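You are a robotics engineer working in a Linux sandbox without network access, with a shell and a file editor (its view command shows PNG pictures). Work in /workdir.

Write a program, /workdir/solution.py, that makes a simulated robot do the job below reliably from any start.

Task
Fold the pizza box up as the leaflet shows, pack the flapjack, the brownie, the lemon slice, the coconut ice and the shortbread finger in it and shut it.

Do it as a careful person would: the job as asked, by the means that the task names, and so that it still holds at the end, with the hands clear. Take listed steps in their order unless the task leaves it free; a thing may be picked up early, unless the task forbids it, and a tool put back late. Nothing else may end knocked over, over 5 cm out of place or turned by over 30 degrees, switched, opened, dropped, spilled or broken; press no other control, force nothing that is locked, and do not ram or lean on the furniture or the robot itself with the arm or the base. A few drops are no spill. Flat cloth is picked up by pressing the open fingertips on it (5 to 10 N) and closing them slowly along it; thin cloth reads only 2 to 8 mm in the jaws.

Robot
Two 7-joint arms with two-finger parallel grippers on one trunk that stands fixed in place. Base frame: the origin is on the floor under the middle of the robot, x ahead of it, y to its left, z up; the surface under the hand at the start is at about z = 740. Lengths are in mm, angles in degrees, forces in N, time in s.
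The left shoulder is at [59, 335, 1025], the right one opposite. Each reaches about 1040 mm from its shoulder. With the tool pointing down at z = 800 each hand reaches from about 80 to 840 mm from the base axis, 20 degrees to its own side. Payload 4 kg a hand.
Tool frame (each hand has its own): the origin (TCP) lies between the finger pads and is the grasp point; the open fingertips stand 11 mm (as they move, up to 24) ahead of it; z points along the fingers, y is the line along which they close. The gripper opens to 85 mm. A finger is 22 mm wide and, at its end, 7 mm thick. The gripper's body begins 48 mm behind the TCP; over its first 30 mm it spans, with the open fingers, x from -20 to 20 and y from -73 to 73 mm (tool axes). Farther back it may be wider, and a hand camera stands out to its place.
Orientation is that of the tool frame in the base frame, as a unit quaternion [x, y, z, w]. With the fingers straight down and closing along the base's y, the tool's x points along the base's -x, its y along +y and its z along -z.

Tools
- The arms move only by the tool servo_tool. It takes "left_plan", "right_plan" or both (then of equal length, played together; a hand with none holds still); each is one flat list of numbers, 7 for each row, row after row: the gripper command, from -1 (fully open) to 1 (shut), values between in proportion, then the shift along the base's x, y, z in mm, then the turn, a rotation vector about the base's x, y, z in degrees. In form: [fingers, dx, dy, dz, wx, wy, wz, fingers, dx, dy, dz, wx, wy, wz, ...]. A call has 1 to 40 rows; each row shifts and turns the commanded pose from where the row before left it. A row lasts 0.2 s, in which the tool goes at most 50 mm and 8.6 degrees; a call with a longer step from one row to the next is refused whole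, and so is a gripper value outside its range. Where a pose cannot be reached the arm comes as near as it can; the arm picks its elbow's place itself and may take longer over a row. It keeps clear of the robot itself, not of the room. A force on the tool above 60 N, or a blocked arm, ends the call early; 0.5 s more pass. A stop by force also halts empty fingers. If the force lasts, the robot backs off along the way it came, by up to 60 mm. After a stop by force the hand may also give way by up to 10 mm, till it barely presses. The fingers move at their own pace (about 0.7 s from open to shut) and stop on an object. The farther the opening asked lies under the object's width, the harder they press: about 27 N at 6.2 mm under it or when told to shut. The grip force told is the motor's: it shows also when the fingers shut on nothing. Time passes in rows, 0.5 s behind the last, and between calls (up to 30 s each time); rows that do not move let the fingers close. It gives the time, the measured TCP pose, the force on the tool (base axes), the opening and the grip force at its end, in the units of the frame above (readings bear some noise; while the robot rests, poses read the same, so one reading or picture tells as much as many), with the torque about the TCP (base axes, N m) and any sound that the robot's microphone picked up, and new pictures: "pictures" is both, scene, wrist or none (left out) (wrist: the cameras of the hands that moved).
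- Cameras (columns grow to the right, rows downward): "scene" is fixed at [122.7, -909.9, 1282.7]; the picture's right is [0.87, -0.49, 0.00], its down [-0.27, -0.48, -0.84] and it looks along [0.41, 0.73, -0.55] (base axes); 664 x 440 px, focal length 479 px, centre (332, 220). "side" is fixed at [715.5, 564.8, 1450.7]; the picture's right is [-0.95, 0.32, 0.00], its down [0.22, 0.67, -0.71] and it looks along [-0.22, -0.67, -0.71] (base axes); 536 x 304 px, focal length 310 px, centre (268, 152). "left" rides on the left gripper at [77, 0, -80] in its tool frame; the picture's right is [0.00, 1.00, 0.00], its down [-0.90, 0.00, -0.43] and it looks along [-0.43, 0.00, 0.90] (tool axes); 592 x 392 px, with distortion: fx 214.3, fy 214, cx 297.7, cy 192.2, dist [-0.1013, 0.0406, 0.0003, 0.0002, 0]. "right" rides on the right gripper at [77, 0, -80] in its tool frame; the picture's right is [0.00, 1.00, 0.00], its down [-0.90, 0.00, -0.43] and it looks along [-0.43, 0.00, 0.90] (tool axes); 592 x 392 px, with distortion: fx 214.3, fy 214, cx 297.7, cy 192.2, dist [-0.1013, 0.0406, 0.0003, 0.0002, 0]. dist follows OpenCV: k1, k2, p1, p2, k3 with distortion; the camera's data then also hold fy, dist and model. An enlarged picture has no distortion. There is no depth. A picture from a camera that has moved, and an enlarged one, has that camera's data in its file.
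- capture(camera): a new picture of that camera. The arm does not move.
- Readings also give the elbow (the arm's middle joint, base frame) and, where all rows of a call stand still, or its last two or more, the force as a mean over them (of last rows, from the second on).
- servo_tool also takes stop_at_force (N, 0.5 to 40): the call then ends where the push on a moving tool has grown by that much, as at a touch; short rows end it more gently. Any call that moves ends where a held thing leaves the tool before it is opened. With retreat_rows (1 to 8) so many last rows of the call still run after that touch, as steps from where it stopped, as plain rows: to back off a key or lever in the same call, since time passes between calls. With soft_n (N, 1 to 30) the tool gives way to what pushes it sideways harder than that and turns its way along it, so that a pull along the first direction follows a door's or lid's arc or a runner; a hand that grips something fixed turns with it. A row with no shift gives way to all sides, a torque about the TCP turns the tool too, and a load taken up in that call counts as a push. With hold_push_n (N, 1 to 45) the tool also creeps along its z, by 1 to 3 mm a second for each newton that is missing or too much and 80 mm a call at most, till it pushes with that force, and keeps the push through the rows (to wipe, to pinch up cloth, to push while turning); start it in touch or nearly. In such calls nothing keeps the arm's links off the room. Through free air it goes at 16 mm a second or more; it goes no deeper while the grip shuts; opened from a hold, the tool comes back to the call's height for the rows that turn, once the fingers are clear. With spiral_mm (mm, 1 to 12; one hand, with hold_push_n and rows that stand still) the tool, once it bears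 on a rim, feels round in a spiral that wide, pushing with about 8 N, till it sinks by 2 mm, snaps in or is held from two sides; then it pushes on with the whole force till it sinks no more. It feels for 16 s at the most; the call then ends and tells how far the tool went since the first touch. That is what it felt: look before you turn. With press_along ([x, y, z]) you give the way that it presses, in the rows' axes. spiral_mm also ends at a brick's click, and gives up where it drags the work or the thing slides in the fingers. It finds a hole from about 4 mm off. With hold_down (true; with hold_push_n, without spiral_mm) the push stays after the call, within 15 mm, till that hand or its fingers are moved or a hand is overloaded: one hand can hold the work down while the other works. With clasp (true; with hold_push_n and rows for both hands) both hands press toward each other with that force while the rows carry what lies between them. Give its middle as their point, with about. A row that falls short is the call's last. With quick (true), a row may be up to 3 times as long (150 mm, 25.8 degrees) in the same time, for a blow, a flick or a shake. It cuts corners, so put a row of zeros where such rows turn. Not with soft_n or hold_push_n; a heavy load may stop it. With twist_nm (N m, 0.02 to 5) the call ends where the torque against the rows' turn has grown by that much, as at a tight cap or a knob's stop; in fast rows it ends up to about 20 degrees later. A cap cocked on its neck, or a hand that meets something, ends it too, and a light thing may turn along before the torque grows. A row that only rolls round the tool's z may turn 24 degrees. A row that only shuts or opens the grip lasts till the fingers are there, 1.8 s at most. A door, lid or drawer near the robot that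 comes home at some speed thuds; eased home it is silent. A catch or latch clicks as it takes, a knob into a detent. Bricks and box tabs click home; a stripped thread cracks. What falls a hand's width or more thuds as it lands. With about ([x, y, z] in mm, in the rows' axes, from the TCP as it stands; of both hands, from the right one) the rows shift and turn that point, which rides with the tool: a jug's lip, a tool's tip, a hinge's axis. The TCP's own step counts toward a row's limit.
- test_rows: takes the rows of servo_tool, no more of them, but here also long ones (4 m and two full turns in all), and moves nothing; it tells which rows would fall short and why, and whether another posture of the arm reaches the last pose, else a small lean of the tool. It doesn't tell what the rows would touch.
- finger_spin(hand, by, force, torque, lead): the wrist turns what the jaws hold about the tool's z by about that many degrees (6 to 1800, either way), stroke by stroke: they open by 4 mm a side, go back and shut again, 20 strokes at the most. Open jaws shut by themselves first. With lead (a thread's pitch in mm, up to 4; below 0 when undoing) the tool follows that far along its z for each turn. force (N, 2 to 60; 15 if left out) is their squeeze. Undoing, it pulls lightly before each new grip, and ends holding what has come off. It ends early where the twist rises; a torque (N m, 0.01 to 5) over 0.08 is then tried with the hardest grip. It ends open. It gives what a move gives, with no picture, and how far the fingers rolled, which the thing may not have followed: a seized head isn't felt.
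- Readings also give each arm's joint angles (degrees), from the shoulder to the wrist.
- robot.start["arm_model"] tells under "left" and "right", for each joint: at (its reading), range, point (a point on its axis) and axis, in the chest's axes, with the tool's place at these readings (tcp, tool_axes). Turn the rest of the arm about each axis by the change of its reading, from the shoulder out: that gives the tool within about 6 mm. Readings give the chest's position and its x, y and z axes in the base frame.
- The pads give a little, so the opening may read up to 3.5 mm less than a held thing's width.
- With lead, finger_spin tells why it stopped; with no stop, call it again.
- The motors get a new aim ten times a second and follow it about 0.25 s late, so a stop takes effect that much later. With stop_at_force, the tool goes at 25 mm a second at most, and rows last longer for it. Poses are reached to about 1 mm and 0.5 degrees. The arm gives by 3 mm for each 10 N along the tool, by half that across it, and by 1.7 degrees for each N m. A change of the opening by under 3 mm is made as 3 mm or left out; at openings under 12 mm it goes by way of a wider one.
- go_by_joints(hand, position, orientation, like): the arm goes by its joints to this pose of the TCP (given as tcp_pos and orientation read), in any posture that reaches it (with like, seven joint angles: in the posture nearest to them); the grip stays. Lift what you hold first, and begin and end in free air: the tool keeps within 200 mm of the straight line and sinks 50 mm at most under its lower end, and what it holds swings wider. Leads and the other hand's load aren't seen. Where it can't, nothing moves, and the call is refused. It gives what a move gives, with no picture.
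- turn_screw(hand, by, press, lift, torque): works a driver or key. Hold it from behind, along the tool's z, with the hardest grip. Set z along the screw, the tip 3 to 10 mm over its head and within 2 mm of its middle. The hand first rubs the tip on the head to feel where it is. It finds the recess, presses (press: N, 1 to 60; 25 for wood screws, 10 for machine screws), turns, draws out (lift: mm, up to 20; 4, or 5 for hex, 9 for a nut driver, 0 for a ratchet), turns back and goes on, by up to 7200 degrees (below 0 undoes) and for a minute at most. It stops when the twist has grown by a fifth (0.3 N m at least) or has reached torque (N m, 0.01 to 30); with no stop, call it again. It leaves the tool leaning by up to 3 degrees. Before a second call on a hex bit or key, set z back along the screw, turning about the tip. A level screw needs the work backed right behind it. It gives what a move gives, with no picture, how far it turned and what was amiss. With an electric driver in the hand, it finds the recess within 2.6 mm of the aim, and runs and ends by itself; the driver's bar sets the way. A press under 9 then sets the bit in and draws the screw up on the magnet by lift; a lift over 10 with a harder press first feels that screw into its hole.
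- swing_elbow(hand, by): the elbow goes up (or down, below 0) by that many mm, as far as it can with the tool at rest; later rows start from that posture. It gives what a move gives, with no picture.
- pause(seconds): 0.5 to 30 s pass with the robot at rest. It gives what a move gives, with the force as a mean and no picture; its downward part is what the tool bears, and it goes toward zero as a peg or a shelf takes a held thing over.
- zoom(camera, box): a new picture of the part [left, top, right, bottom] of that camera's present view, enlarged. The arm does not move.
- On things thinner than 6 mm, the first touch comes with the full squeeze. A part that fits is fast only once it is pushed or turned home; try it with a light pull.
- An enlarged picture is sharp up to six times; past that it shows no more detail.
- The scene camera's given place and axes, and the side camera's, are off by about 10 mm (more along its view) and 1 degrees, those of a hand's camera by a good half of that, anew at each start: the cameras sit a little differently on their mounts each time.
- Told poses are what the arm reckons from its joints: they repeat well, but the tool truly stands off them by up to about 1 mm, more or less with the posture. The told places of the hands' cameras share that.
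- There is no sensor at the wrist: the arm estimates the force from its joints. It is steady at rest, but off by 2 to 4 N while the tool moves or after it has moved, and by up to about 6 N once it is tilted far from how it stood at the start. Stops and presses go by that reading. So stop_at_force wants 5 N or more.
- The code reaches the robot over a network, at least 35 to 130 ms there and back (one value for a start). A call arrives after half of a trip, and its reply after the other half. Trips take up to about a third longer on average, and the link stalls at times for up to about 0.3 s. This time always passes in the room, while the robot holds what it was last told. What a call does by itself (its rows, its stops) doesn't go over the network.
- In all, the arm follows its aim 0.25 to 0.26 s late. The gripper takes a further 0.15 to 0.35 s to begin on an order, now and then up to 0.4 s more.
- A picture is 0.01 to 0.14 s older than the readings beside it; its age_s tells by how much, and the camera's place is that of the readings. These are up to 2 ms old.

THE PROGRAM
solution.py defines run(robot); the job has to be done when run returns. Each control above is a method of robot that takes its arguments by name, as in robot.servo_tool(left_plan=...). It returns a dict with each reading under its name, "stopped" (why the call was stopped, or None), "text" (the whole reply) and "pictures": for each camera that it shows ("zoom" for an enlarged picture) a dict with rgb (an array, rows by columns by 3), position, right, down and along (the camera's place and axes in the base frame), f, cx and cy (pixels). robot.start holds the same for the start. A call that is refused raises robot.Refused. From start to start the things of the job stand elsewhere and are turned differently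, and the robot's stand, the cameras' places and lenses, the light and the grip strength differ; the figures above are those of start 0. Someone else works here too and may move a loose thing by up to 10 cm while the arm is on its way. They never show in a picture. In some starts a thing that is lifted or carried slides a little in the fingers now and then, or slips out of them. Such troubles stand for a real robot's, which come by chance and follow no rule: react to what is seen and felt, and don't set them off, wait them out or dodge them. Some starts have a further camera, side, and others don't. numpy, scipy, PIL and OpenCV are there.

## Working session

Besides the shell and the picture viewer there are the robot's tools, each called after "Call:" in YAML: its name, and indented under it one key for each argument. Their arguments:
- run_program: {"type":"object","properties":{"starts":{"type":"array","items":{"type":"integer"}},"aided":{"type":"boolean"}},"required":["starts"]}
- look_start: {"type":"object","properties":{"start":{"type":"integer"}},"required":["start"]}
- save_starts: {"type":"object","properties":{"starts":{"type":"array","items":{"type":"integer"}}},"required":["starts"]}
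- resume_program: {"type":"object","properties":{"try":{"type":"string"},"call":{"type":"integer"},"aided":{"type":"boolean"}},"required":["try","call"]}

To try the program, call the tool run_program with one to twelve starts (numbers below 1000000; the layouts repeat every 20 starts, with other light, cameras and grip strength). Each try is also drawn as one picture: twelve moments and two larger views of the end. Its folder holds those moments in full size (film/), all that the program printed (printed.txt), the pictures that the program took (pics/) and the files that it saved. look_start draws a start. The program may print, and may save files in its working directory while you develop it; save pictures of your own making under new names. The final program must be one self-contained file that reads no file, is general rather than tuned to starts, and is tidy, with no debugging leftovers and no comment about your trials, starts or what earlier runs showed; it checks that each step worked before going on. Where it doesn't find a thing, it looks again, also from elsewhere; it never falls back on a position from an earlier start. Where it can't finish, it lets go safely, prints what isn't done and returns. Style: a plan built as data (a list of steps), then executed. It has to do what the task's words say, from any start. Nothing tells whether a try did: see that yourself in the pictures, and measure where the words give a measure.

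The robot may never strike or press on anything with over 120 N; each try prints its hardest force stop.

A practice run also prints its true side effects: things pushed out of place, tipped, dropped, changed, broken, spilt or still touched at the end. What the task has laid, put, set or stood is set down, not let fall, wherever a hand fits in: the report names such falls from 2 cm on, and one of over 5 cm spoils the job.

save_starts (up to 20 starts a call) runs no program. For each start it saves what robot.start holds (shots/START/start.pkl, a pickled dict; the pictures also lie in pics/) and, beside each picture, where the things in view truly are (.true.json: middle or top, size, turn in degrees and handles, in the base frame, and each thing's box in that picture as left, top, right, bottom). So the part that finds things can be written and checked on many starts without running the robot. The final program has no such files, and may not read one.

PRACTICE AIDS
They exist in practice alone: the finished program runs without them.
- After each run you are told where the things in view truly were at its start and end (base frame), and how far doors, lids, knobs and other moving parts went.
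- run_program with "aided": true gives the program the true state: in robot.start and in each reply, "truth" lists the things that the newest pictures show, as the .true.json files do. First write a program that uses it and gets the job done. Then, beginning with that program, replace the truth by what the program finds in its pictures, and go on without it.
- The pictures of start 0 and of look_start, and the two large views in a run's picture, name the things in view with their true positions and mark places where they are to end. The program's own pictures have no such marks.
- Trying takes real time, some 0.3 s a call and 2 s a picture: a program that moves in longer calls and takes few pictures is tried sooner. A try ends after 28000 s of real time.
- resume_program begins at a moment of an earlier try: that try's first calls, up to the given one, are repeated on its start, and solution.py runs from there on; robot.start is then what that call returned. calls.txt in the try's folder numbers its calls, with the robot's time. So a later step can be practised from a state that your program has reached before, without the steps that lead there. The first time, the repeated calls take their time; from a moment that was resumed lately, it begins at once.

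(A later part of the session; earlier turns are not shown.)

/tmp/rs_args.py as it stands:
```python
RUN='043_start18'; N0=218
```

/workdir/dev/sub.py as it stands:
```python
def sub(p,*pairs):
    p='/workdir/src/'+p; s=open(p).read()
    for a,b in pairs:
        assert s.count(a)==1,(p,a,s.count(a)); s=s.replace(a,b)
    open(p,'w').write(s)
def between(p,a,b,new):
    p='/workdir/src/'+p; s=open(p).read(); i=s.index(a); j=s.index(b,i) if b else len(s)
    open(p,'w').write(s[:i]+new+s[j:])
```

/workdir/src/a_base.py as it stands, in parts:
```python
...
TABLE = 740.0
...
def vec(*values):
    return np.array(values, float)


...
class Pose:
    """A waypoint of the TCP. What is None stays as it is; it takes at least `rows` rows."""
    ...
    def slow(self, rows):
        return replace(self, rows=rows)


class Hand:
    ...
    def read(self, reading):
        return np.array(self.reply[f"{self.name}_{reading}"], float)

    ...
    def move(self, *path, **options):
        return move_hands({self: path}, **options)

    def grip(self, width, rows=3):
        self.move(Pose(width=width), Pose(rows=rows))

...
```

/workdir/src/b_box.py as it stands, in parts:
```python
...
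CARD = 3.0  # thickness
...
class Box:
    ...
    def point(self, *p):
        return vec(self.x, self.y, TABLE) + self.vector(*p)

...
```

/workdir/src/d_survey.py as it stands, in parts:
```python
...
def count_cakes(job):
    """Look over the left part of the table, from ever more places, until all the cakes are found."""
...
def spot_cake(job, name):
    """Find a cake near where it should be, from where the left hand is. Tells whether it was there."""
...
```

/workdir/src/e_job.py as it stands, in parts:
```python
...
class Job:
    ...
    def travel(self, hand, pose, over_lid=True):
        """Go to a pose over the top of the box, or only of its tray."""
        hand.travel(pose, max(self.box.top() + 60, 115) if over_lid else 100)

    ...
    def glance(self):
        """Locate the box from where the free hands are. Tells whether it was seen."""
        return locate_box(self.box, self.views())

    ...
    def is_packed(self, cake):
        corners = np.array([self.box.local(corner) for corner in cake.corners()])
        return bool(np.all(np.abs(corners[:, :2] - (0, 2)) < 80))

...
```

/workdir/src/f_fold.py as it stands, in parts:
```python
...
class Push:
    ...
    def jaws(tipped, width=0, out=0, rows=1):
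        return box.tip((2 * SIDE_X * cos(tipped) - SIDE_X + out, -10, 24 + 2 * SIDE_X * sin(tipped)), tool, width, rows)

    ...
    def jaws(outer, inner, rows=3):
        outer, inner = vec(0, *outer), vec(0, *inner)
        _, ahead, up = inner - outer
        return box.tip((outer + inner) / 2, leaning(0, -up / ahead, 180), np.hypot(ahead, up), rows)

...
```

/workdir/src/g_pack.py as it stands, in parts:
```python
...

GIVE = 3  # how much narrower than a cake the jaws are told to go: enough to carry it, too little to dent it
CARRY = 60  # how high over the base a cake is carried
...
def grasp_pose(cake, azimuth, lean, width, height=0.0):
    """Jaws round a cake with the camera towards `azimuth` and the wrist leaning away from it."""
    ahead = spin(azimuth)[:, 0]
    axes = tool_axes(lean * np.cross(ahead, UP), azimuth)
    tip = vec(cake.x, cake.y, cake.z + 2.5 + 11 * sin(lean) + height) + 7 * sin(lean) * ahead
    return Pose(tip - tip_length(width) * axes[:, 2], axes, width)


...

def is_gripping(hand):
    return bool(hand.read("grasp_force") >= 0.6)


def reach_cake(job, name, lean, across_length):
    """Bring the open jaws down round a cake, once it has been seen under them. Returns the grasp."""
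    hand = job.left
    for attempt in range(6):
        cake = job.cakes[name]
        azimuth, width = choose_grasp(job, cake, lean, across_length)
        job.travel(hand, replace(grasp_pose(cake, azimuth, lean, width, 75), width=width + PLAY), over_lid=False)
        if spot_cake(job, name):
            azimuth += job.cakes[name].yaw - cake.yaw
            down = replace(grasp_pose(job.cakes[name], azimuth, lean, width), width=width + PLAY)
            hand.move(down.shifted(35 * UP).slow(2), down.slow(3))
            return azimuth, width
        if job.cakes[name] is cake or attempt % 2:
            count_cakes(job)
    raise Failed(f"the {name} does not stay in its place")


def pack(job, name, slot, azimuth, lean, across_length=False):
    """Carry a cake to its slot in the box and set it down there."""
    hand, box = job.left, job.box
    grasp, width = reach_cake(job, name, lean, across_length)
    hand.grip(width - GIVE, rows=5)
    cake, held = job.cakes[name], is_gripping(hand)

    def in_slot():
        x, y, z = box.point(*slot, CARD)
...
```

```bash
cd /workdir && cat src/c_sight.py; cat dev/shim1.py dev/res.py rs.sh mk1.sh mkf.sh last.sh
```

```text
# ---------------------------------------------------------------------------------------------
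# Seeing. A colour is (log red/green, log green/blue, log brightness), less that of the table top.
# ---------------------------------------------------------------------------------------------

GREY = vec(0.14, -0.12)  # the tint of the robot, and of anything else without a colour
MOUNT_DOUBTS = (0.7, 0.7, 0.7, 6, 6, 6)  # of a camera's turn and shift on its mount


def sample(image, pixels):
    """An image's values at these pixels; zero outside of it."""
    flat = pixels.reshape(-1, 2).astype(np.float32)
    values = cv2.remap(image, np.resize(flat, (len(flat) // 1024 + 1, 1024, 2)), None, cv2.INTER_LINEAR)
    return values.reshape(-1, *image.shape[2:])[:len(flat)].reshape(*pixels.shape[:-1], *image.shape[2:])


def colour_of(rgb):
    red, green, blue = np.moveaxis(np.log(rgb), -1, 0)
    return np.stack([red - green, green - blue, (red + green + blue) / 3], -1)


def ramp(values, low, high):
    return np.clip((values - low) / (high - low), 0, 1)


def climb(score, start, spans, rounds=3, count=11):
    """The values round `start` that score best, by ever finer grids."""
    best, spans = vec(*start), vec(*spans)
    grid = np.array(list(itertools.product(np.linspace(-1, 1, count), repeat=len(best))))
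    for _ in range(rounds):
        tried = best + grid * spans
        best, spans = tried[np.argmax(score(tried))], 0.25 * spans
    return best


def placed(points, poses):
    """Points of a thing's own frame in the base frame, for each of its poses (x, y, yaw)."""
    x, y, yaw = poses.T[..., None]
    ahead, aside, up = points.T
    return np.stack(np.broadcast_arrays(x + cos(yaw) * ahead - sin(yaw) * aside,
                                        y + sin(yaw) * ahead + cos(yaw) * aside, TABLE + up), -1)


class Eye:
    """A hand's camera, with how it truly sits on its mount and how the table looks to it."""

    def __init__(self, robot, hand):
        self.robot, self.name = robot, hand.name
        self.mount, self.table = np.zeros(6), None

    def view(self):
        return View(self, self.robot.capture(camera=self.name)["pictures"][self.name])


class View:
    """A picture without its distortion, with maps of where it shows card and what lies behind card."""

    def __init__(self, eye, picture):
        self.eye, self.position = eye, vec(*picture["position"])
        self.axes = np.column_stack([picture["right"], picture["down"], picture["along"]])
        self.lens = np.array([[picture["f"], 0, picture["cx"]], [0, picture.get("fy", picture["f"]), picture["cy"]], UP])
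        rgb = cv2.undistort(picture["rgb"].astype(np.float32), self.lens, vec(*picture.get("dist", np.zeros(5))))
        colour = colour_of(cv2.GaussianBlur(rgb, (0, 0), 0.6) + 6)
        lit = ramp(np.exp(colour[..., 2]), 22, 36)
        if eye.table is None:
            greenness = lit * (colour[..., 1] - 2 * colour[..., 0])
            eye.table = np.median(colour[greenness > np.percentile(greenness, 96) - 0.1], axis=0)
        self.colour = colour - eye.table
        warm, yellow = np.moveaxis(self.colour[..., :2] - GREY, -1, 0)
        hue, vivid = np.degrees(np.arctan2(warm, yellow)), np.hypot(warm, yellow)
        self.table = lit * ramp(vivid, 0.06, 0.13) * ramp(hue, -110, -90) * ramp(hue, 6, -14)
        floor = lit * ramp(vivid, 0.11, 0.18) * ramp(hue, 40, 54) * ramp(hue, 110, 90)
        card = lit * ramp(vivid, 0.11, 0.18) * ramp(hue, -14, 6) * ramp(hue, 54, 40)
        self.card = (card - self.table - floor).astype(np.float32)

    def local(self, points):
        rotation, shift = np.split(self.eye.mount, 2)
        return ((points - self.position) @ self.axes - shift) @ turn(rotation)

    def project(self, points):
        local = self.local(points)
        return (local[..., :2] / np.maximum(local[..., 2:], 1)) @ self.lens[:2, :2] + self.lens[:2, 2]

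    def hulls(self, solids):
        """For each convex solid in front of the camera, its corners' numbers and pixels round its outline."""
        corners = np.concatenate(solids)
        pixels, depths = self.project(corners).astype(np.float32), self.local(corners)[:, 2]
        for numbers in np.split(np.arange(len(corners)), np.cumsum([len(solid) for solid in solids])[:-1]):
            if depths[numbers].min() > 15:
                ring = numbers[cv2.convexHull(pixels[numbers], returnPoints=False).ravel()]
                yield ring, pixels[ring]

    def coverage(self, solids):
        """How much more card than background these solids cover, in pixels."""
        mask = np.zeros(self.card.shape, np.uint8)
        for _, hull in self.hulls(solids):
            cv2.fillConvexPoly(mask, np.round(16 * hull).astype(np.int32), 1, shift=4)
        return float(self.card[mask > 0].sum())

    def outline(self, solids):
        """Points along the solids' joint outline, as blends of their corners, and its outward normals."""
        corners, hulls = np.concatenate(solids), list(self.hulls(solids))
        blends, normals = [np.zeros((0, len(corners)))], [np.zeros((0, 2))]
        for ring, hull in hulls:
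            for first, second, (right, down) in zip(ring, np.roll(ring, -1), np.roll(hull, -1, 0) - hull):
                count = int(np.linalg.norm(corners[second] - corners[first]) / 5)
                blend = np.zeros((count, len(corners)))
                blend[:, second] = (np.arange(count) + 0.5) / max(count, 1)
                blend[:, first] = 1 - blend[:, second]
                blends.append(blend)
                normals.append(np.tile(unit([down, -right]), (count, 1)))
        blends, normals = np.concatenate(blends), np.concatenate(normals)
        pixels = self.project(blends @ corners)
        free = np.all((pixels > 4) & (pixels < vec(*self.card.shape[::-1]) - 5), axis=1)
        for (_, hull), beyond in itertools.product(hulls, (0.2, 3)):
            sides, offsets = np.roll(hull, -1, 0) - hull, (pixels + beyond * normals)[:, None] - hull
            free &= np.any(sides[:, 0] * offsets[..., 1] < sides[:, 1] * offsets[..., 0], axis=1)
        return blends[free], normals[free]

    def rim(self, pixels, normals, reach):
        """How far out along each normal the card ends, and how clearly."""
        offsets = np.arange(-reach - 2.25, reach + 2.5, 0.5)
        profiles = sample(self.card, pixels[:, None] + offsets[:, None] * normals[:, None])
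        sums = np.pad(np.cumsum(profiles, axis=1), ((0, 0), (1, 0)))
        falls = (2 * sums[:, 5:-5] - sums[:, :-10] - sums[:, 10:]) / 10
        middles = offsets[4:-5] + 0.25
        best = np.argmax(falls - 0.15 * (middles / reach) ** 2, axis=1)
        near = np.maximum(falls - 0.6 * falls[np.arange(len(best)), best, None], 1e-6)
        near *= np.abs(middles - middles[best, None]) < 2.1
        return near @ middles / near.sum(axis=1), ramp(falls[np.arange(len(best)), best], 0.45, 0.7)


def fit_box(box, views, eyes=(), reaches=(9, 6, 4, 3, 3)):
    """Adjust the box's place and angles, and these eyes' mounts, till its outline lies on that of the card.

    Returns how many points of the outline then do, and what share they are of those that tell."""
    names = [name for name in PANELS if box.doubts[name]]
    doubts = vec(30, 30, 10, *(box.doubts[name] for name in names), *MOUNT_DOUBTS * len(eyes))
    first = values = vec(box.x, box.y, box.yaw, *(box.angles[name] for name in names), *np.zeros(6 * len(eyes)))

    def adopt(values):
        box.x, box.y, box.yaw = values[:3]
        box.angles.update(zip(names, values[3:]))
        for eye, mount in zip(eyes, values[3 + len(names):].reshape(-1, 6)):
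            eye.mount = mount
        return box.solids()

    for reach in reaches:
        solids = adopt(values)
        outlines = [view.outline(solids) for view in views]

        def pixels(solids):
            return [view.project(blends @ np.concatenate(solids)) for view, (blends, _) in zip(views, outlines)]

        before, normals = pixels(solids), [normals for _, normals in outlines]
        errors, clear = np.hstack([view.rim(*where, reach) for view, *where in zip(views, before, normals)])
        slopes = np.array([np.sum((np.vstack(pixels(adopt(values + 0.1 * nudge))) - np.vstack(before))
                                  * np.vstack(normals), axis=1) / 0.1 for nudge in np.eye(len(values))])
        step = np.zeros(len(values))
        for _ in range(4):
            weighted = slopes * 0.25 * clear / (1 + ((errors - step @ slopes) / (reach / 3)) ** 2)
            step = np.linalg.solve(weighted @ slopes.T + np.diag(doubts ** -2.0),
                                   weighted @ errors + (first - values) / doubts ** 2)
        values = values + step
    adopt(values)
    on_rim = float(clear @ (np.abs(errors) < 1.6))
    astray = sum(np.sum((sample(view.card, where + 3 * out) > 0.5) | (sample(view.card, where - 3 * out) < -0.5))
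                 for view, where, out in zip(views, before, normals))
    return on_rim, on_rim / max(on_rim + astray, 1)


def search_box(box, views, span, swing):
    """Move the box, by up to `span` and `swing`, to where it covers card and has none round it."""
    grid = np.mgrid[-300:301:20, -300:441:20, :1].reshape(3, -1).T @ spin(17)  # askew to the card's edges
    on_card = [point @ axes.T + origin for name, (axes, origin) in box.frames().items() for point in grid
               if cv2.pointPolygonTest(np.float32(PANELS[name].outline), point[:2].tolist(), False) >= 0]
    around = placed(grid, np.array([[box.x, box.y, box.yaw]]))[0]
    around = around[np.abs(box.gaps(around) - 25) < 20]
    points = (np.vstack([on_card, around]) - box.point(0, 0, 0)) @ spin(box.yaw)
    signs = np.where(np.arange(len(points)) < len(on_card), 1, -1)

    def score(poses):
        return sum(sample(view.card, view.project(placed(points, poses))) @ signs for view in views)

    box.x, box.y, box.yaw = climb(score, (box.x, box.y, box.yaw), (span, span, swing), count=13)


def scan_creases(box, views):
    """Give each crease that is in doubt the angle at which its panels best cover the card."""
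    for name in PANELS:
        if box.doubts[name] >= 10:
            expected = box.angles[name]
            angles = np.arange(-12, 125, 2 if name in ("base", "back wall", "lid") else 4)
            scores = [sum(view.coverage(replace(box, angles={**box.angles, name: angle}).solids()) for view in views)
                      for angle in angles]
            box.angles[name] = float(angles[np.argmax(scores - 25 * np.log1p(((angles - expected) / box.doubts[name]) ** 2))])


def locate_box(box, views):
    """Update the box from these views. Tells whether it was seen; if not, it stays as it was."""
    fits = []
    for span, swing, doubt in ((0, 0, 1.5), (40, 8, 1.5), (130, 35, 1.5), (0, 0, 10)):
        doubts = {name: max(known, doubt * (name != "base")) for name, known in box.doubts.items()}
        trial = replace(box, angles=dict(box.angles), doubts=doubts)
        if span:
            search_box(trial, views, span, swing)
        scan_creases(trial, views)
        fits.append((*fit_box(trial, views), trial))
        if fits[-1][0] > 40 and fits[-1][1] > 0.85:
            break
    count, share, best = max(fits, key=lambda fit: fit[0] * fit[1])
    if count < 40 or share < 0.7:
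        return False
    box.x, box.y, box.yaw, box.angles = best.x, best.y, best.yaw, best.angles
    box.doubts = {name: min(doubt, 4) for name, doubt in box.doubts.items()}
    return True


def locate_edge(views, y):
    """The table's near edge, as seen beside this y."""
    along = y + np.arange(-350, 351, 10.0)
    tops = [view.table * ramp(view.colour[..., 2], -0.9, -0.4) for view in views]

    def score(lines):
        total = 0
        for inset in (-30, -12, -4, -1.5, 1.5, 4, 12, 30):
            x = lines[:, :1] + lines[:, 1:] * (along - y) + inset
            points = np.stack(np.broadcast_arrays(x, along, TABLE), -1)
            total += np.sign(inset) * sum(sample(top, view.project(points)).sum(axis=1) for view, top in zip(views, tops))
        return total

    x, slope = climb(score, (290, 0), (140, 0.15), rounds=4)
    if score(np.array([[x, slope]]))[0] < 60:
        raise Failed("the table's edge is not to be seen")
    return Edge(x - slope * y, slope)


COLOURS = {"flapjack": (0.36, 0.44, 0.1), "brownie": (0.54, 0.16, -0.95), "lemon slice": (0.18, 0.29, 0.33),
           "coconut ice": (0.42, -0.21, 0.25), "shortbread finger": (0.2, 0.12, 0.29)}
WORST_MISFIT = 2.6


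def difference(first, second):
    return np.linalg.norm((first - second) * (1, 1, 0.3), axis=-1)


def sharpness(views, size, z, poses):
    """How clearly all four sides of a block of this size show, for each of these poses."""
    points = []
    for axis, sign, level, inward, index in itertools.product((0, 1), (1, -1), (0, size[2]), (1, -1), range(6)):
        point = vec(0, 0, z - TABLE + level)
        point[axis], point[1 - axis] = sign * (size[axis] / 2 - inward * (2, 4.5)[index % 2]), (index - 2.5) * 0.15 * size[1 - axis]
        points.append(point)
    points, total = placed(np.array(points), poses), 0
    for view in views:
        colours = sample(view.colour, view.project(points)).reshape(-1, 4, 2, 2, 6, 3).mean(axis=4)
        contrasts = difference(colours[:, :, :, 0], colours[:, :, :, 1]).max(axis=2)
        total += np.prod(contrasts + 0.01, axis=1) ** 0.25
    return total


def discolouring(cake, views):
    """How far a cake's top is from its proper colour, allowing for glare and for too much light."""
    spots = np.mgrid[-3:4, -3:4, 10:11].reshape(3, -1).T * cake.size / 10 + (0, 0, cake.z - TABLE)
    spots, misses = placed(spots, np.array([[cake.x, cake.y, cake.yaw]]))[0], []
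    glares = vec(0, 15, 40, 90, 150)
    for view in views:
        seen = sample(view.colour, view.project(spots)).mean(axis=0)
        warm, yellow, bright = COLOURS[cake.name] + view.eye.table
        rgb = np.exp(vec(warm, 0, -yellow) + bright - (warm - yellow) / 3)
        proper = colour_of(np.minimum(vec(0.8, 1, 1.2)[:, None, None] * rgb + glares[:, None], 260)) - view.eye.table
        misses.append(np.min(difference(seen, proper) + np.sqrt(glares) / 80))
    return np.mean(sorted(misses)[:2])


def fit_cake(cake, views, span, swing):
    """The cake, moved by up to `span` and `swing` to where its sides show best, and how badly it fits there."""
    def score(poses):
        return sharpness(views, cake.size, cake.z, poses)

    x, y, yaw = pose = climb(score, (cake.x, cake.y, cake.yaw), (span, span, swing))
    cake = replace(cake, x=x, y=y, yaw=yaw)
    return cake, 4 * discolouring(cake, views) - np.log(score(pose[None])[0] / min(len(views), 2))


def standing_out(views, spots):
    """How much the colour at each of these spots differs from that of the table or card all round it."""
    pattern = [(radius * cos(angle), radius * sin(angle), 15) for radius in (6, 42) for angle in range(0, 360, 30)]
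    points, scores = placed(np.array(pattern), spots.reshape(-1, 3)), 0
    for view in views:
        pixels = view.project(points)
        colours = sample(view.colour, pixels)
        contrast = np.sort(difference(colours[:, 12:], colours[:, :12].mean(axis=1, keepdims=True)))[:, 2]
        scores += np.minimum(contrast, 0.25) * ramp(np.abs(sample(view.card, pixels[:, 12:])).mean(axis=1), 0.4, 0.7)
    return cv2.GaussianBlur(scores.reshape(spots.shape[:2]), (0, 0), 1.3)


def find_cakes(views, edge):
    """The cakes in these views, told apart by their sizes and colours."""
    spots = np.moveaxis(np.mgrid[edge.x:780:6, -520:340:6, :1][..., 0], 0, -1)
    scores, candidates, places = standing_out(views, spots), [], []
    for _ in range(12):
        x, y, _ = spot = spots.reshape(-1, 3)[np.argmax(scores)]
        if scores.max() < 0.04:
            break
        fits = [fit_cake(Cake(name, size, x, y, TABLE, 0), views, 20, 90) for name, size in SIZES.items()]
        best, _ = min(fits, key=lambda fit: fit[1])
        place = vec(best.x, best.y, 0)
        scores[np.all(np.abs((spots - place) @ spin(best.yaw)) < vec(*best.size) / 2 + 10, axis=-1)] = 0
        scores[np.linalg.norm(spots - spot, axis=-1) < 15] = 0
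        if all(np.linalg.norm(place - other) > 27 for other in places):
            candidates.append(fits)
            places.append(place)
    misfits = np.array([[misfit for _, misfit in fits] for fits in candidates]).reshape(-1, len(SIZES))
    chosen = [candidates[spot][kind] for spot, kind in zip(*linear_sum_assignment(misfits))]
    return {cake.name: cake for cake, misfit in chosen if misfit < WORST_MISFIT}


# ---- logging shim (the program does not use the truth)
import pickle, time
np.set_printoptions(precision=1, suppress=True, linewidth=200)
SH={'right side':'RS','left side':'LS','right front ear':'RF','left front ear':'LF','right back ear':'RB','left back ear':'LB','front wall':'FW','wall top':'WT','inner wall':'IW','back wall':'BW','lid':'LID','right lid wing':'RW','left lid wing':'LW','lid flap':'FL','base':'B'}
def log(*a):
    with open('log.txt','a') as f: print(*a,file=f)
def tt(r): return {t['name'].replace('pizza box ',''):t for t in r.get('truth',[])}
def tpose(T):
    t=T['pizza box']; yaw=t['yaw']
    ys=[np.degrees(np.arctan2(*(np.array(v['axis'])[1::-1])))+o for k,o in(('back wall',0),('front wall',180),('right side',90),('left side',-90)) if (v:=T.get(k))]
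    yaw+=np.mean([0]+[(y-yaw+180)%360-180 for y in ys]); c=vec(*t['centre'])+spin(yaw)@vec(0,-96.5*(1-cos(t['tilt'])),0)
    return c[0],c[1],yaw%360,t['tilt']
class Spy:
    def __init__(s,r): s.r=r; s.n=N0; s.T={}; s.new={}; s.start=r.start; s.Refused=r.Refused; s.step=''; s.T.update(tt(r.start)); s.pics=[]; s.t=0; s.states={}; s.job=None
    def __getattr__(s,k):
        f=getattr(s.r,k)
        def g(**kw):
            r=f(**kw); s.n+=1; s.T.update(tt(r)); s.t=r.get('time_s',s.t)
            if k!='capture': s.new={}
            else: s.new.update(tt(r))
            if r['stopped'] and ('held thing' not in r['stopped'] or s.step.startswith('pack')): log(f'   [{s.n}] stop:',r['stopped'][:90])
            if k=='servo_tool' and s.step.startswith('pack') and 'left_plan' in kw and VERBOSE[0]: log(f"   [{s.n}] cmd {(1-kw['left_plan'][-7])*42.5:.1f} w {r['left_width']} f {r['left_grasp_force']} z {r['left_tcp_pos'][2]} F {r['left_ft_force']}")
            if 'left_joint angles' in r and 'right_joint angles' in r and k!='capture' and (G:=gap(r['left_joint angles'],r['right_joint angles'])[0])[0]<(400 if VERBOSE[0]==2 else 150): log(f'   [{s.n}] gap {G[0]:.0f} links {G[1:]} j3 {r["left_joint angles"][2]} {r["right_joint angles"][2]}')
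            for l in r['text'].split('\n'):
                if 'heard' in l or 'short' in l: log(f'   [{s.n}]',l.replace('out of reach, approached as far as the arm can','')[:150])
            if k=='servo_tool' and s.step.startswith('roll') and r['left_grasp_force']>15: log(f"   [{s.n}] pinch w {r['left_width']} f {r['left_grasp_force']}")
            if k=='servo_tool' and s.step.startswith('pack') and 'left_plan' in kw and len(kw['left_plan'])==42 and not any(kw['left_plan'][1:7]): log(f"   [{s.n}] grip w {r['left_width']} f {r['left_grasp_force']}")
            if k=='capture':
                p=dict(r['pictures'][kw['camera']]); p['rgb']=cv2.imencode('.png',p['rgb'])[1]
                s.pics.append(dict(n=s.n,step=s.step,cam=kw['camera'],pic=p,truth=dict(s.T),box=s.job.box and pickle.loads(pickle.dumps(s.job.box.__dict__))))
            return r
        return g
import pickle,numpy as np
from scipy.spatial.transform import Rotation as Rt
AM={'left': {'at': [-9.54, 26.31, -36.81, 86.09, 16.11, 73.0, 150.83], 'range': [[-175.0, 175.0], [-126.0, 126.0], [-175.0, 175.0], [2.0, 145.0], [-175.0, 175.0], [-117.0, 117.0], [-175.0, 175.0]], 'point': [[60.0, 330.0, -128.4], [59.1, 335.3, 0.0], [150.0, 357.0, 188.6], [239.4, 366.9, 378.9], [411.0, 264.2, 319.5], [499.3, 214.7, 288.5], [499.1, 214.6, 121.0]], 'axis': [[0.0, 0.0, -1.0], [-0.1658, 0.9862, 0.0], [0.4371, 0.0735, 0.8964], [0.3969, 0.8786, -0.2656], [0.835, -0.4658, -0.2929], [0.4871, 0.8734, -0.0003], [-0.0006, 0.0, -1.0]], 'slides': [False, False, False, False, False, False, False], 'tcp': [499.0, 214.6, -21.0], 'tool_axes': [[-1.0, -0.0004, 0.0006], [-0.0004, 1.0, 0.0], [-0.0006, 0.0, -1.0]]}, 'right': {'at': [-27.88, 30.64, -65.49, 82.69, 27.8, 84.17, 142.76], 'range': [[-175.0, 175.0], [-126.0, 126.0], [-175.0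, 175.0], [2.0, 145.0], [-175.0, 175.0], [-117.0, 117.0], [-175.0, 175.0]], 'point': [[60.0, -330.0, -128.4], [57.5, -334.8, 0.0], [149.3, -390.5, 181.0], [240.9, -436.0, 365.0], [402.9, -305.9, 347.0], [486.7, -242.0, 336.4], [486.8, -241.8, 169.0]], 'axis': [[0.0, 0.0, 1.0], [0.4677, 0.8839, 0.0], [-0.4505, 0.2384, -0.8604], [-0.4979, 0.7328, 0.4637], [-0.7924, -0.6018, 0.1002], [-0.6049, 0.7963, -0.0004], [-0.0014, -0.0005, 1.0]], 'slides': [False, False, False, False, False, False, False], 'tcp': [487.0, -241.7, 26.9], 'tool_axes': [[-1.0, 0.0004, -0.0014], [0.0004, 1.0, 0.0005], [0.0014, 0.0005, -1.0]]}}
def fk(side,q):
    m=AM[side]; R=np.eye(3); t=np.zeros(3); P=[]
    for a,p,q0,qi in zip(m['axis'],m['point'],m['at'],q):
        p=np.array(p,float); P.append(R@p+t+(0,0,1024.8)); Ri=Rt.from_rotvec(np.array(a)*(qi-q0),degrees=True).as_matrix()
        t=t+R@(p-Ri@p); R=R@Ri
    return np.array(P+[R@np.array(m['tcp'])+t+(0,0,1024.8)]),R@np.array(m['tool_axes']).T
def gap(ql,qr):
    A,_=fk('left',ql); B,_=fk('right',qr); ts=np.linspace(0,1,12)[:,None]; best=[]
    for i in range(1,7):
        for j in range(1,7):
            a=A[i]+ts*(A[i+1]-A[i]); b=B[j]+ts*(B[j+1]-B[j]); best.append((np.linalg.norm(a[:,None]-b,axis=2).min().round(),i,j))
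    return sorted(best)[:3]
SPY=[None]; N0=0; VERBOSE=[0]
_lb=locate_box; _fb=fit_box; LAST=[0]
def fit_box(*a,**k):
    LAST[0]=r=_fb(*a,**k); return r
def locate_box(box,views):
    old=vec(box.x,box.y,box.yaw); oa=dict(box.angles); od=dict(box.doubts); ok=_lb(box,views); T=SPY[0].new
    ch=[f"{SH[k]}={box.angles[k]:.0f}"+(f"({T[k]['now']:.0f})" if k in T else '') for k in SH if od[k]>=10 or abs(box.angles[k]-oa[k])>6]
    new=vec(box.x,box.y,box.yaw); err=new-tpose(T)[:3] if 'pizza box' in T else np.zeros(3); err[2]=wrap(err[2])
    bad=np.abs(err*(1,1,3)).max()>2.5
    if ch or np.abs(new-old).max()>2 or not ok or bad or LAST[0][1]<0.85: log(f'   [{SPY[0].n}] {"box" if ok else "LOST"} {box.x:.0f},{box.y:.0f}/{box.yaw:.1f} d={(new-old).round()} q={LAST[0][0]:.0f}/{LAST[0][1]:.2f}',f'ERR={err}' if bad else '',*ch)
    return ok
_fc=fit_cake
def fit_cake(cake,views,span,swing):
    c,m=_fc(cake,views,span,swing); T=SPY[0].T
    if swing<90: log(f'   [{SPY[0].n}] {c.name[:4]} misfit {m:.2f} d={vec(c.x-cake.x,c.y-cake.y,c.yaw-cake.yaw)}',f"err={vec(c.x,c.y)-T[c.name]['centre'][:2]}" if c.name in T else '')
    return c,m
_fcs=find_cakes
def find_cakes(views,edge):
    C=_fcs(views,edge); T=SPY[0].T
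    log(f'   [{SPY[0].n}] cakes',*[f"{n[:2]} {c.x:.0f},{c.y:.0f} m{_fc(c,views,0,0)[1]:.1f}"+(f" e{np.hypot(*(vec(c.x,c.y)-T[n]['centre'][:2])):.0f}" if n in T else '') for n,c in C.items()]); return C
_perform=perform; _run=run
def perform(job,step):
    s=job.robot; s.job=job; s.step=step.name; log(f'{step.name} @{s.n}')
    s.states[s.n]=pickle.loads(pickle.dumps(dict(step=step.name,box=job.box and job.box.__dict__,edge=job.edge and (job.edge.x,job.edge.slope),cakes={k:c.__dict__ for k,c in job.cakes.items()},
        hold=next((k for k,v in globals().items() if v is job.hold and isinstance(v,Hold)),None),eyes={e.name:(e.mount,e.table) for e in job.eyes.values()},
        hands={h.name:(h.place,h.axes,h.width,h.holding) for h in job.hands.values()})))
    _perform(job,step)
    if step.action is calibrate: log('   mounts',*[e.mount for e in job.eyes.values()],f'edge {job.edge.x:.0f} {job.edge.slope:.4f} box {job.box.x:.0f},{job.box.y:.0f}/{job.box.yaw:.1f} q={LAST[0][0]:.0f}/{LAST[0][1]:.2f}',vec(job.box.x,job.box.y,job.box.yaw)-tpose(s.T)[:3] if 'pizza box' in s.T else '')
_wd=Job.withdraw
def withdraw(job):
    import sys; log('   WITHDRAW',sys.exc_info()[1]); _wd(job)
Job.withdraw=withdraw
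_mh=move_hands
def move_hands(paths,**kw):
    want={h:[p for p in path if p.place is not None] for h,path in paths.items()}
    r=_mh(paths,**kw)
    for h,path in want.items():
        ds=[np.linalg.norm(p.place-WRIST_BACK*p.axes[:,2]-SHOULDERS[h.name]) for p in path if p.axes is not None]
        if ds and (min(ds)<245 or max(ds)>735): log(f'   [{SPY[0].n}] reach {h.name} {min(ds):.0f}..{max(ds):.0f}')
        e=np.linalg.norm(h.read('tcp_pos')-h.place); ea=np.linalg.norm(turn_between(Rotation.from_quat(h.read('orientation')).as_matrix(),h.axes))
        if (e>6 or ea>4) and not h.holding: log(f'   [{SPY[0].n}] off {h.name} {e:.0f}/{ea:.0f}',h.read('joint angles').round(),h.read('ft_force'))
    return r
def run(robot):
    SPY[0]=s=Spy(robot); t0=time.time()
    try: _run(s)
    finally:
        log('end',s.n,s.t,'real',round(time.time()-t0)); pickle.dump(dict(pics=s.pics,states=s.states),open('data.pkl','wb'))


def restore(robot):
    S=pickle.load(open(f'/workdir/runs/{RUN}/data.pkl','rb'))['states']; K=max(k for k in S if k<=N0); st=S[K]
    job=Job(robot); job.box=Box(**st['box']); job.edge=Edge(*st['edge']); job.cakes={k:Cake(**c) for k,c in st['cakes'].items()}
    job.hold=globals()[st['hold']] if st['hold'] else None
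    for h in job.hands.values():
        job.eyes[h].mount,job.eyes[h].table=st['eyes'][h.name]; h.holding=st['hands'][h.name][3]
        if K==N0: h.place,h.axes,h.width,h.holding=st['hands'][h.name]
    robot.job=job
    return job,st['step']
def _run(robot):
    job,name=restore(robot)
    if 'experiment' in globals(): return experiment(job)
    names=[s.name for s in PLAN]
    for step in PLAN[names.index(name):]:
        try: perform(job,step)
        except (Failed,robot.Refused) as t: print('Could not',step.name,t); job.withdraw(); return
        if step.name==globals().get('STOP'): return
#!/bin/bash
cd /workdir; echo "RUN='$1'; N0=$2" > /tmp/rs_args.py; shift; shift; ./mk1.sh /tmp/rs_args.py dev/res.py "$@"
#!/bin/bash
cd /workdir; ./mk.sh src/a_base.py src/b_box.py src/c_sight.py src/e_job.py src/d_survey.py src/f_fold.py src/g_pack.py src/h_plan.py dev/shim1.py "$@"
#!/bin/bash
cd /workdir; ./mk.sh src/a_base.py src/b_box.py src/c_sight.py src/e_job.py src/d_survey.py src/f_fold.py src/g_pack.py src/h_plan.py
#!/bin/bash
ls -d /workdir/runs/* | sort | tail -${1:-1} | head -1
```

```bash
cd /workdir && ls runs | tail -8; ls runs/058_start18; grep -n "" runs/058_start18/log.txt | sed -n '/pack the flapjack/,$p' | cut -c1-220 | head -70
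```

```text
051_start0
052_start0
053_start0
054_start0
055_start0
056_start0
057_start18
058_start18
calls.txt
data.pkl
film
film.png
log.txt
pics
printed.txt
solution.py
43:pack the flapjack @325
44:   [327] flap misfit 0.90 d=[ 0.  -0.5  1.8] err=[-1.5  0.8]
45:   [329] grip w 30.7 f 0.0
46:   [337] cakes br 509,254 m1.0 e1 fl 273,92 m1.4 e2 co 305,257 m1.4 e4 le 379,164 m1.3 e1 sh 484,135 m1.4 e1
47:   [340] flap misfit 0.96 d=[ 1.  -0.5  1.5] err=[-1.3  0. ]
48:   [342] grip w 31.7 f 1.3
49:   [355] cakes br 509,254 m1.0 e1 co 305,257 m1.4 e5 le 379,164 m1.3 e1 sh 483,135 m1.4 e1 fl 472,-242 m1.5 e2
50:   [357] flap misfit 1.47 d=[-1.5  1.8  0. ] err=[-1.5 -0.2]
51:   [359] grip w 32.0 f 1.2
52:   [368] flap misfit 1.43 d=[-0.2  0.5  1.2] err=[-1.4 -0.1]
53:pack the brownie @368
54:   [370] brow misfit 0.83 d=[ 1.8 -0.2  0. ] err=[1. 0.]
55:   [372] grip w 41.6 f 1.1
56:   [381] brow misfit 1.68 d=[-5.   7.   0.5] err=[-3.6  6.4]
57:pack the lemon slice @381
58:   [383] lemo misfit 1.49 d=[ 0.8 -1.2  0.2] err=[-0.  -0.5]
59:   [385] grip w 32.0 f 1.3
60:   [394] lemo misfit 1.35 d=[-1.   0.2  0.2] err=[-0.4 -0. ]
61:pack the coconut ice @394
62:   [396] coco misfit 1.22 d=[ 3.5 -2.8  1.8] err=[0.2 0.5]
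63:   [398] grip w 41.6 f 1.7
64:   [407] coco misfit 0.88 d=[-1.5  2.8 -0.2] err=[-1.1  1.5]
65:pack the shortbread finger @407
66:   [409] shor misfit 1.49 d=[ 0.2 -1.   0.5] err=[-0.3  0. ]
67:   [411] stop: stopped in row 6 (left hand): the held thing left the tool; the commanded pose is now the 
68:   [411] grip w 28.5 f 0.0
69:   [412] grip w 25.6 f 1.3
70:   [423] cakes co 395,-149 m1.1 e3 fl 471,-242 m1.4 e2 le 468,-166 m1.3 e2 sh 396,-200 m1.5 e3 br 396,-256 m1.8 e3
71:   [425] shor misfit 1.31 d=[ 0.2  1.5 -0.5] err=[-0.8 -1. ]
72:   [427] grip w 25.6 f 1.3
73:   [438] cakes co 395,-146 m1.2 e4 fl 470,-241 m1.4 e1 le 468,-166 m1.3 e2 sh 396,-199 m1.5 e2 br 395,-256 m1.8 e4
74:   [441] shor misfit 1.33 d=[ 0.   1.2 -0.5] err=[-0.8 -0.8]
75:   [443] grip w 25.6 f 1.2
76:   [452] shor misfit 1.31 d=[ 0.5 -0.2  0.5] err=[-0.6 -0.6]
77:bring the box between the hands @452
78:shut the lid @464
79:   [484] box 456,-115/165.1 d=[ 1.  4. -1.] q=368/1.00  BW=90(91) LID=86
80:end 484 906.8 real 662
```

```bash
cd /workdir && sed -n '329,345p;409,425p' runs/058_start18/calls.txt | cut -c1-260; cat > /tmp/x.py <<'E'
VERBOSE[0]=1
STOP='pack the shortbread finger'
E
./rs.sh 058_start18 407 /tmp/x.py
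```

```text
329 651.9 s servo_tool
330 653.6 s servo_tool
331 654.6 s servo_tool
332 659.2 s servo_tool
333 659.3 s capture
334 662.7 s servo_tool
335 662.8 s capture
336 666.2 s servo_tool
337 666.3 s capture
338 676.1 s servo_tool
339 676.9 s servo_tool
340 677.0 s capture
341 678.6 s servo_tool
342 680.8 s servo_tool
343 684.0 s servo_tool
344 684.0 s capture
345 684.2 s capture
409 774.3 s capture
410 775.9 s servo_tool
411 778.7 s servo_tool
412 781.3 s servo_tool
413 786.2 s servo_tool
414 786.2 s capture
415 786.4 s capture
416 788.4 s servo_tool
417 789.3 s servo_tool
418 791.5 s servo_tool
419 791.7 s capture
420 795.1 s servo_tool
421 795.2 s capture
422 798.6 s servo_tool
423 798.7 s capture
424 807.2 s servo_tool
425 807.3 s capture
```

Call:
resume_program:
  try: "058_start18"
  call: 407
  aided: true

```text
start 18: the program ran to its end; ended at 852 s after 46 calls; force stops 0; side effects: none; picture: runs/059_start18/film.png
truly, at the start (base frame, mm): pizza box middle [403.0, -225.0, 741.0], turned 178.0 degrees; flapjack middle [342.0, 68.0, 749.0], turned -125.0 degrees; pizza box inside top [403.0, -226.0, 743.0], turned 178.0 degrees; brownie middle [510.0, 254.0, 750.0], turned -6.0 degrees; lemon slice middle [380.0, 163.0, 750.0], turned -110.0 degrees; coconut ice middle [308.0, 254.0, 750.0], turned -76.0 degrees; shortbread finger middle [484.0, 134.0, 748.0], turned 51.0 degrees; pizza box front wall middle [407.0, -104.0, 741.0], turned to -0.0 degrees (shut 90.0, open 0.0); pizza box wall top middle [408.0, -77.0, 741.0], turned to -0.0 degrees (shut 90.0, open 0.0); pizza box left front ear middle [523.0, -107.0, 741.0], turned to -0.0 degrees (shut 90.0, open 0.0); pizza box inner wall middle [410.0, -50.0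, 741.0], turned to 0.0 degrees (shut 90.0, open 0.0); pizza box left side middle [518.0, -229.0, 741.0], turned to 0.0 degrees (shut 90.0, open 0.0); pizza box right front ear middle [292.0, -98.0, 741.0], turned to -0.0 degrees (shut 90.0, open 0.0); pizza box right side middle [287.0, -220.0, 741.0], turned to 0.0 degrees (shut 90.0, open 0.0); box leaflet middle [743.0, -140.0, 873.0], turned -96.0 degrees; pizza box back wall middle [398.0, -345.0, 741.0], turned to -0.0 degrees (shut 90.0, open 0.0)
truly, at the end (base frame, mm): pizza box middle [433.0, -199.0, 741.0], turned -179.0 degrees; flapjack middle [470.0, -240.0, 752.0], turned -89.0 degrees; pizza box inside top [433.0, -201.0, 743.0], turned -179.0 degrees; brownie middle [398.0, -254.0, 753.0], turned 1.0 degrees; lemon slice middle [468.0, -164.0, 753.0], turned -89.0 degrees; coconut ice middle [396.0, -144.0, 753.0], turned 0.0 degrees; shortbread finger middle [398.0, -197.0, 751.0], turned -179.0 degrees; pizza box right side middle [342.0, -200.0, 766.0], turned to 89.1 degrees (shut 90.0, open 0.0); pizza box wall top middle [432.0, -106.0, 790.0], turned to 81.2 degrees (shut 90.0, open 0.0); pizza box inner wall middle [432.0, -110.0, 767.0], turned to 97.9 degrees (shut 90.0, open 0.0); pizza box right back ear middle [369.0, -290.0, 766.0], turned to 97.3 degrees (shut 90.0, open 0.0); pizza box front wall middle [432.0, -103.0, 766.0], turned to 89.5 degrees (shut 90.0, open 0.0); pizza box left side middle [525.0, -198.0, 766.0], turned to 89.7 degrees (shut 90.0, open 0.0); pizza box left front ear middle [495.0, -105.0, 766.0], turned to 89.6 degrees (shut 90.0, open 0.0); pizza box back wall middle [435.0, -319.0, 750.0], turned to 19.7 degrees (shut 90.0, open 0.0); pizza box left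 back ear middle [499.0, -289.0, 766.0], turned to 96.3 degrees (shut 90.0, open 0.0)
truly, parts that move: pizza box front wall turns from 90 (shut) to 0 (open) degrees: -0 at the start, -0 to 91.3 on the way, 89.5 at the end; pizza box wall top turns from 90 (shut) to 0 (open) degrees: -0 at the start, -0 to 97 on the way, 81.2 at the end; pizza box left front ear turns from 90 (shut) to 0 (open) degrees: -0 at the start, -0 to 98.7 on the way, 89.6 at the end; pizza box inner wall turns from 90 (shut) to 0 (open) degrees: 0 at the start, 0 to 109.1 on the way, 97.9 at the end; pizza box left side turns from 90 (shut) to 0 (open) degrees: 0 at the start, 0 to 90 on the way, 89.7 at the end; pizza box right front ear turns from 90 (shut) to 0 (open) degrees: -0 at the start, -0 to 98.7 on the way, 89.6 at the end; pizza box right side turns from 90 (shut) to 0 (open) degrees: 0 at the start, 0 to 89.2 on the way, 89.1 at the end; pizza box back wall turns from 90 (shut) to 0 (open) degrees: -0 at the start, -0 to 19.8 on the way, 19.7 at the end
```

```bash
cd /workdir && cat runs/059_start18/log.txt | cut -c1-200
```

```text
pack the shortbread finger @407
   [408] cmd 42.0 w 42.2 f 0.0 z 841.9 F [-0.6, -3.1, -1.1]
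   [409] shor misfit 1.55 d=[ 0.5 -1.   0.8] err=[-0.  0.]
   [410] cmd 42.0 w 42.2 f 0.1 z 766.5 F [-1.0, -1.4, 0.6]
   [411] stop: stopped in row 6 (left hand): the held thing left the tool; the commanded pose is now the 
   [411] cmd 25.0 w 28.5 f 0.1 z 767.0 F [-0.9, -1.4, 0.6]
   [411] grip w 28.5 f 0.1
   [412] cmd 25.0 w 25.9 f 0.8 z 767.4 F [-1.9, -2.3, 0.3]
   [412] grip w 25.9 f 0.8
   [413] cmd 25.0 w 25.0 f 0.1 z 830.4 F [0.6, -0.8, 0.8]
   [416] cmd 36.0 w 35.8 f 0.1 z 830.6 F [0.7, -0.7, 0.9]
   [417] cmd 36.0 w 35.8 f 0.0 z 845.4 F [-0.3, -1.5, -1.2]
   [418] cmd 85.0 w 85.1 f 0.1 z 1020.0 F [-0.2, -1.4, -1.4]
   [420] cmd 85.0 w 85.1 f 0.0 z 1020.1 F [0.5, -3.3, -0.2]
   [422] cmd 85.0 w 85.1 f 0.2 z 1020.1 F [-0.2, -2.5, -0.5]
   [423] cakes co 395,-148 m1.2 e2 sh 503,111 m1.5 e1 fl 470,-244 m1.5 e4 br 398,-256 m1.8 e3 le 468,-166 m1.3 e2
   [424] cmd 42.0 w 41.9 f 0.1 z 842.1 F [-0.9, -1.3, -0.1]
   [425] shor misfit 1.48 d=[ 0.  -1.2  0.5] err=[-0.3 -0.5]
   [426] cmd 42.0 w 41.9 f 0.1 z 766.4 F [-1.0, -2.8, 0.9]
   [427] cmd 25.0 w 25.6 f 0.6 z 766.8 F [-1.3, -2.3, 1.2]
   [427] grip w 25.6 f 0.6
   [428] cmd 25.0 w 25.6 f 0.7 z 829.8 F [1.0, -1.6, -1.8]
   [431] cmd 25.0 w 25.6 f 1.1 z 830.1 F [1.2, -1.9, -1.8]
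   [432] cmd 25.0 w 25.6 f 0.5 z 786.0 F [0.4, -2.1, -0.7]
   [433] cmd 36.0 w 36.5 f 0.0 z 785.8 F [0.6, -2.6, -1.0]
   [434] cmd 36.0 w 36.5 f 0.0 z 844.0 F [0.5, -1.8, -0.9]
   [435] cmd 85.0 w 85.1 f 0.1 z 1018.6 F [0.3, -1.8, -0.2]
   [437] cmd 85.0 w 85.1 f 0.0 z 1019.1 F [0.9, -2.1, -1.9]
   [439] cmd 85.0 w 85.1 f 0.2 z 1018.8 F [-0.7, -2.0, -1.0]
   [440] cakes co 395,-149 m1.2 e3 fl 471,-242 m1.4 e2 le 468,-166 m1.3 e2 sh 399,-200 m1.5 e3 br 396,-256 m1.9 e4
   [441] cmd 42.0 w 41.6 f 0.1 z 841.2 F [-0.2, -1.9, -1.4]
   [442] shor misfit 1.20 d=[-0.2  1.2 -0.2] err=[-0.5 -1.2]
   [443] cmd 42.0 w 41.6 f 0.1 z 768.9 F [-0.4, -1.4, 1.0]
   [444] cmd 25.0 w 25.3 f 0.9 z 769.1 F [-0.4, -1.4, 1.5]
   [444] grip w 25.3 f 0.9
   [445] cmd 25.0 w 25.3 f 0.6 z 829.4 F [0.9, -1.4, 0.2]
   [448] cmd 25.0 w 25.3 f 0.9 z 829.2 F [1.0, -1.2, 0.0]
   [449] cmd 25.0 w 25.3 f 0.6 z 784.8 F [0.2, -2.2, 0.0]
   [450] cmd 25.0 w 25.3 f 1.1 z 770.1 F [0.8, -0.7, 0.5]
   [451] cmd 36.0 w 35.8 f 0.1 z 770.0 F [0.7, -0.6, 0.8]
   [452] cmd 36.0 w 35.8 f 0.1 z 844.4 F [0.5, -2.1, -1.0]
   [453] shor misfit 1.33 d=[1.  0.8 0.2] err=[-0.5 -0.5]
end 453 852.1 real 93
```

```bash
cd /workdir && grep -h "grip w" runs/04[3-9]*/log.txt runs/05[0-7]*/log.txt | head -60 | paste - - - | cut -c1-200; grep -l "cmd " runs/*/log.txt; grep "cmd \|^pack" runs/04[4-6]*/log.txt | cut -c1-110 | head -70
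```

```text
runs/045_start0/log.txt
runs/059_start18/log.txt
runs/045_start0/log.txt:pack the flapjack @361
runs/045_start0/log.txt:   [362] cmd 48.0 w 48.4 f 0.1 z 842.4 F [-0.8, 1.3, 0.6]
runs/045_start0/log.txt:   [364] cmd 48.0 w 48.4 f 0.1 z 767.3 F [-1.7, 0.9, 0.8]
runs/045_start0/log.txt:   [365] cmd 35.5 w 35.2 f 0.0 z 767.2 F [-1.8, 1.0, 0.6]
runs/045_start0/log.txt:   [366] cmd 31.0 w 31.2 f 1.9 z 767.5 F [-1.7, 0.9, 1.0]
runs/045_start0/log.txt:   [367] cmd 29.5 w 30.4 f 2.0 z 767.6 F [-1.7, 1.6, 0.8]
runs/045_start0/log.txt:   [368] cmd 29.5 w 30.0 f 1.1 z 767.5 F [-1.3, 1.4, 0.7]
runs/045_start0/log.txt:   [369] cmd 28.0 w 29.2 f 2.5 z 767.8 F [-1.4, 1.4, 1.7]
runs/045_start0/log.txt:   [370] cmd 28.0 w 29.2 f 2.2 z 830.1 F [-1.6, 1.2, -0.5]
runs/045_start0/log.txt:   [373] cmd 28.0 w 29.2 f 2.4 z 830.3 F [-1.6, 1.2, -0.5]
runs/045_start0/log.txt:   [374] cmd 28.0 w 29.2 f 2.1 z 786.6 F [0.0, 1.5, -0.3]
runs/045_start0/log.txt:   [375] cmd 28.0 w 29.2 f 2.2 z 770.8 F [-0.3, 0.7, -0.1]
runs/045_start0/log.txt:   [376] cmd 42.0 w 42.0 f 0.0 z 770.8 F [-0.5, 0.7, 0.3]
runs/045_start0/log.txt:   [377] cmd 42.0 w 42.0 f 0.0 z 844.3 F [-0.7, -0.2, 0.8]
```

```bash
cd /workdir && sed -n '1,42p' runs/058_start18/log.txt | cut -c1-200; cat dev/sub.py
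```

```text
roll the inner wall down and lock it @218
   [224] gap 146 links (6, 6) j3 -6.0 -32.6
   [225] gap 145 links (6, 6) j3 3.3 -32.6
   [226] gap 146 links (6, 6) j3 4.8 -32.6
   [227] gap 139 links (6, 6) j3 12.0 -32.6
   [228] gap 133 links (6, 6) j3 16.3 -32.6
   [229] gap 136 links (6, 6) j3 18.1 -32.6
   [230] gap 138 links (6, 6) j3 18.1 -32.6
   [231] gap 138 links (6, 6) j3 17.4 -32.6
   [232] gap 144 links (6, 6) j3 18.5 -32.6
   [232] pinch w 9.3 f 19.9
   [233] gap 145 links (6, 6) j3 18.5 -32.6
   [236] heard: click, click
bring the lid's wing over the edge @239
press the back ears home @244
   [253] gap 134 links (6, 6) j3 -5.9 -42.4
   [256] gap 134 links (6, 6) j3 -6.0 -44.0
   [259] box 272,-342/180.4 d=[ 1. -1.  0.] q=212/1.00  RB=91(98) LB=92(97)
raise the back wall @259
   [265] box 273,-342/180.4 d=[ 1. -0. -0.] q=175/0.99  BW=20
fold the left wing @265
   [271] gap 104 links (6, 6) j3 -16.3 -43.0
   [272] gap 137 links (6, 6) j3 -17.0 -43.0
   [275] gap 137 links (5, 6) j3 -14.7 -43.0
   [276] gap 140 links (5, 6) j3 -15.7 -43.0
   [278] box 272,-345/180.4 d=[ 0. -4. -0.] q=215/1.00  B=17
   [281] gap 116 links (6, 6) j3 -16.8 -45.4
   [281] off right 8/1 [-59.  62. -45.  81.  40.  85.  96.] [ 2.3 -6.7 12.8]
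   [282] gap 116 links (6, 6) j3 -16.8 -45.4
   [285] box 273,-346/180.3 d=[ 0. -1. -0.] q=210/1.00  LW=55(55)
fold the right wing @285
   [288] gap 131 links (6, 6) j3 -16.4 -55.6
   [289] gap 131 links (6, 6) j3 -16.4 -55.6
   [292] box 272,-347/180.8 d=[-0. -1.  1.] q=207/1.00  RW=58(54)
raise the lid's flap @292
   [299] box 272,-347/180.8 d=[ 0.  0. -0.] q=206/1.00  FL=51(53)
fold the lid's flap over @299
   [302] gap 134 links (6, 6) j3 -16.6 -30.5
   [303] gap 134 links (6, 6) j3 -16.6 -30.5
   [306] box 272,-348/180.9 d=[ 0. -1.  0.] q=201/1.00  FL=103(102)
slide the box back onto the table @306
   [312] box 272,-345/180.8 d=[ 0.  3. -0.] q=359/0.99  BW=20
def sub(p,*pairs):
    p='/workdir/src/'+p; s=open(p).read()
    for a,b in pairs:
        assert s.count(a)==1,(p,a,s.count(a)); s=s.replace(a,b)
    open(p,'w').write(s)
def between(p,a,b,new):
    p='/workdir/src/'+p; s=open(p).read(); i=s.index(a); j=s.index(b,i) if b else len(s)
    open(p,'w').write(s[:i]+new+s[j:])
```

```bash
cd /workdir && python - <<'E'
import sys; sys.path.insert(0,'dev')
from sub import *
sub('g_pack.py',("GIVE = 3  #","GIVE = 4.5  #"))
between('g_pack.py','def is_gripping','def reach_cake','''def is_gripping(hand):
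    """Whether a cake is in the jaws. Its push is small and the reading noisy, so a low one is taken again."""
    for _ in range(3):
        if hand.read("grasp_force") >= 0.5:
            return True
        hand.move(Pose())
    return False


''')
between('g_pack.py','def pack(',None,'''def carry(job, over_slot):
    """Take the gripped cake over its slot and lower it. Tells whether it stayed in the jaws."""
    hand = job.left
    for _ in range(3):
        hand.travel(over_slot(CARRY), over_slot(CARRY).place[2] - TABLE)
        job.glance()
        if np.linalg.norm(over_slot(CARRY).place - hand.place) < 8:
            break
    for path in ([over_slot(CARRY), over_slot(26).slow(2)], [over_slot(16), over_slot(0.7).slow(3)]):
        if not is_gripping(hand):
            return False
        hand.move(*path)
    return True


def pack(job, name, slot, azimuth, lean, across_length=False):
    """Carry a cake to its slot in the box and set it down there."""
    hand, box = job.left, job.box
    grasp, width = reach_cake(job, name, lean, across_length)
    cake = job.cakes[name]

    def in_slot():
        x, y, z = box.point(*slot, CARD)
        return replace(cake, x=x, y=y, z=z, yaw=cake.yaw + box.yaw + azimuth - grasp)

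    def over_slot(height):
        return replace(grasp_pose(in_slot(), box.yaw + azimuth, lean, width, height), width=hand.width)

    hand.grip(width - GIVE, rows=5)
    arrived = is_gripping(hand) and carry(job, over_slot)
    hand.grip(width + 8)
    hand.move(Pose(vec(*hand.place[:2], TABLE + 105), rows=2))
    if arrived:
        job.cakes[name] = in_slot()
    if not (arrived and spot_cake(job, name)):
        count_cakes(job)
    return job.is_packed(job.cakes[name]) and arrived
''')
E
./mk1.sh; sed -n '/^def carry/,$p' src/g_pack.py | head -5; nproc
```

```text
def carry(job, over_slot):
    """Take the gripped cake over its slot and lower it. Tells whether it stayed in the jaws."""
    hand = job.left
    for _ in range(3):
        hand.travel(over_slot(CARRY), over_slot(CARRY).place[2] - TABLE)
2
```

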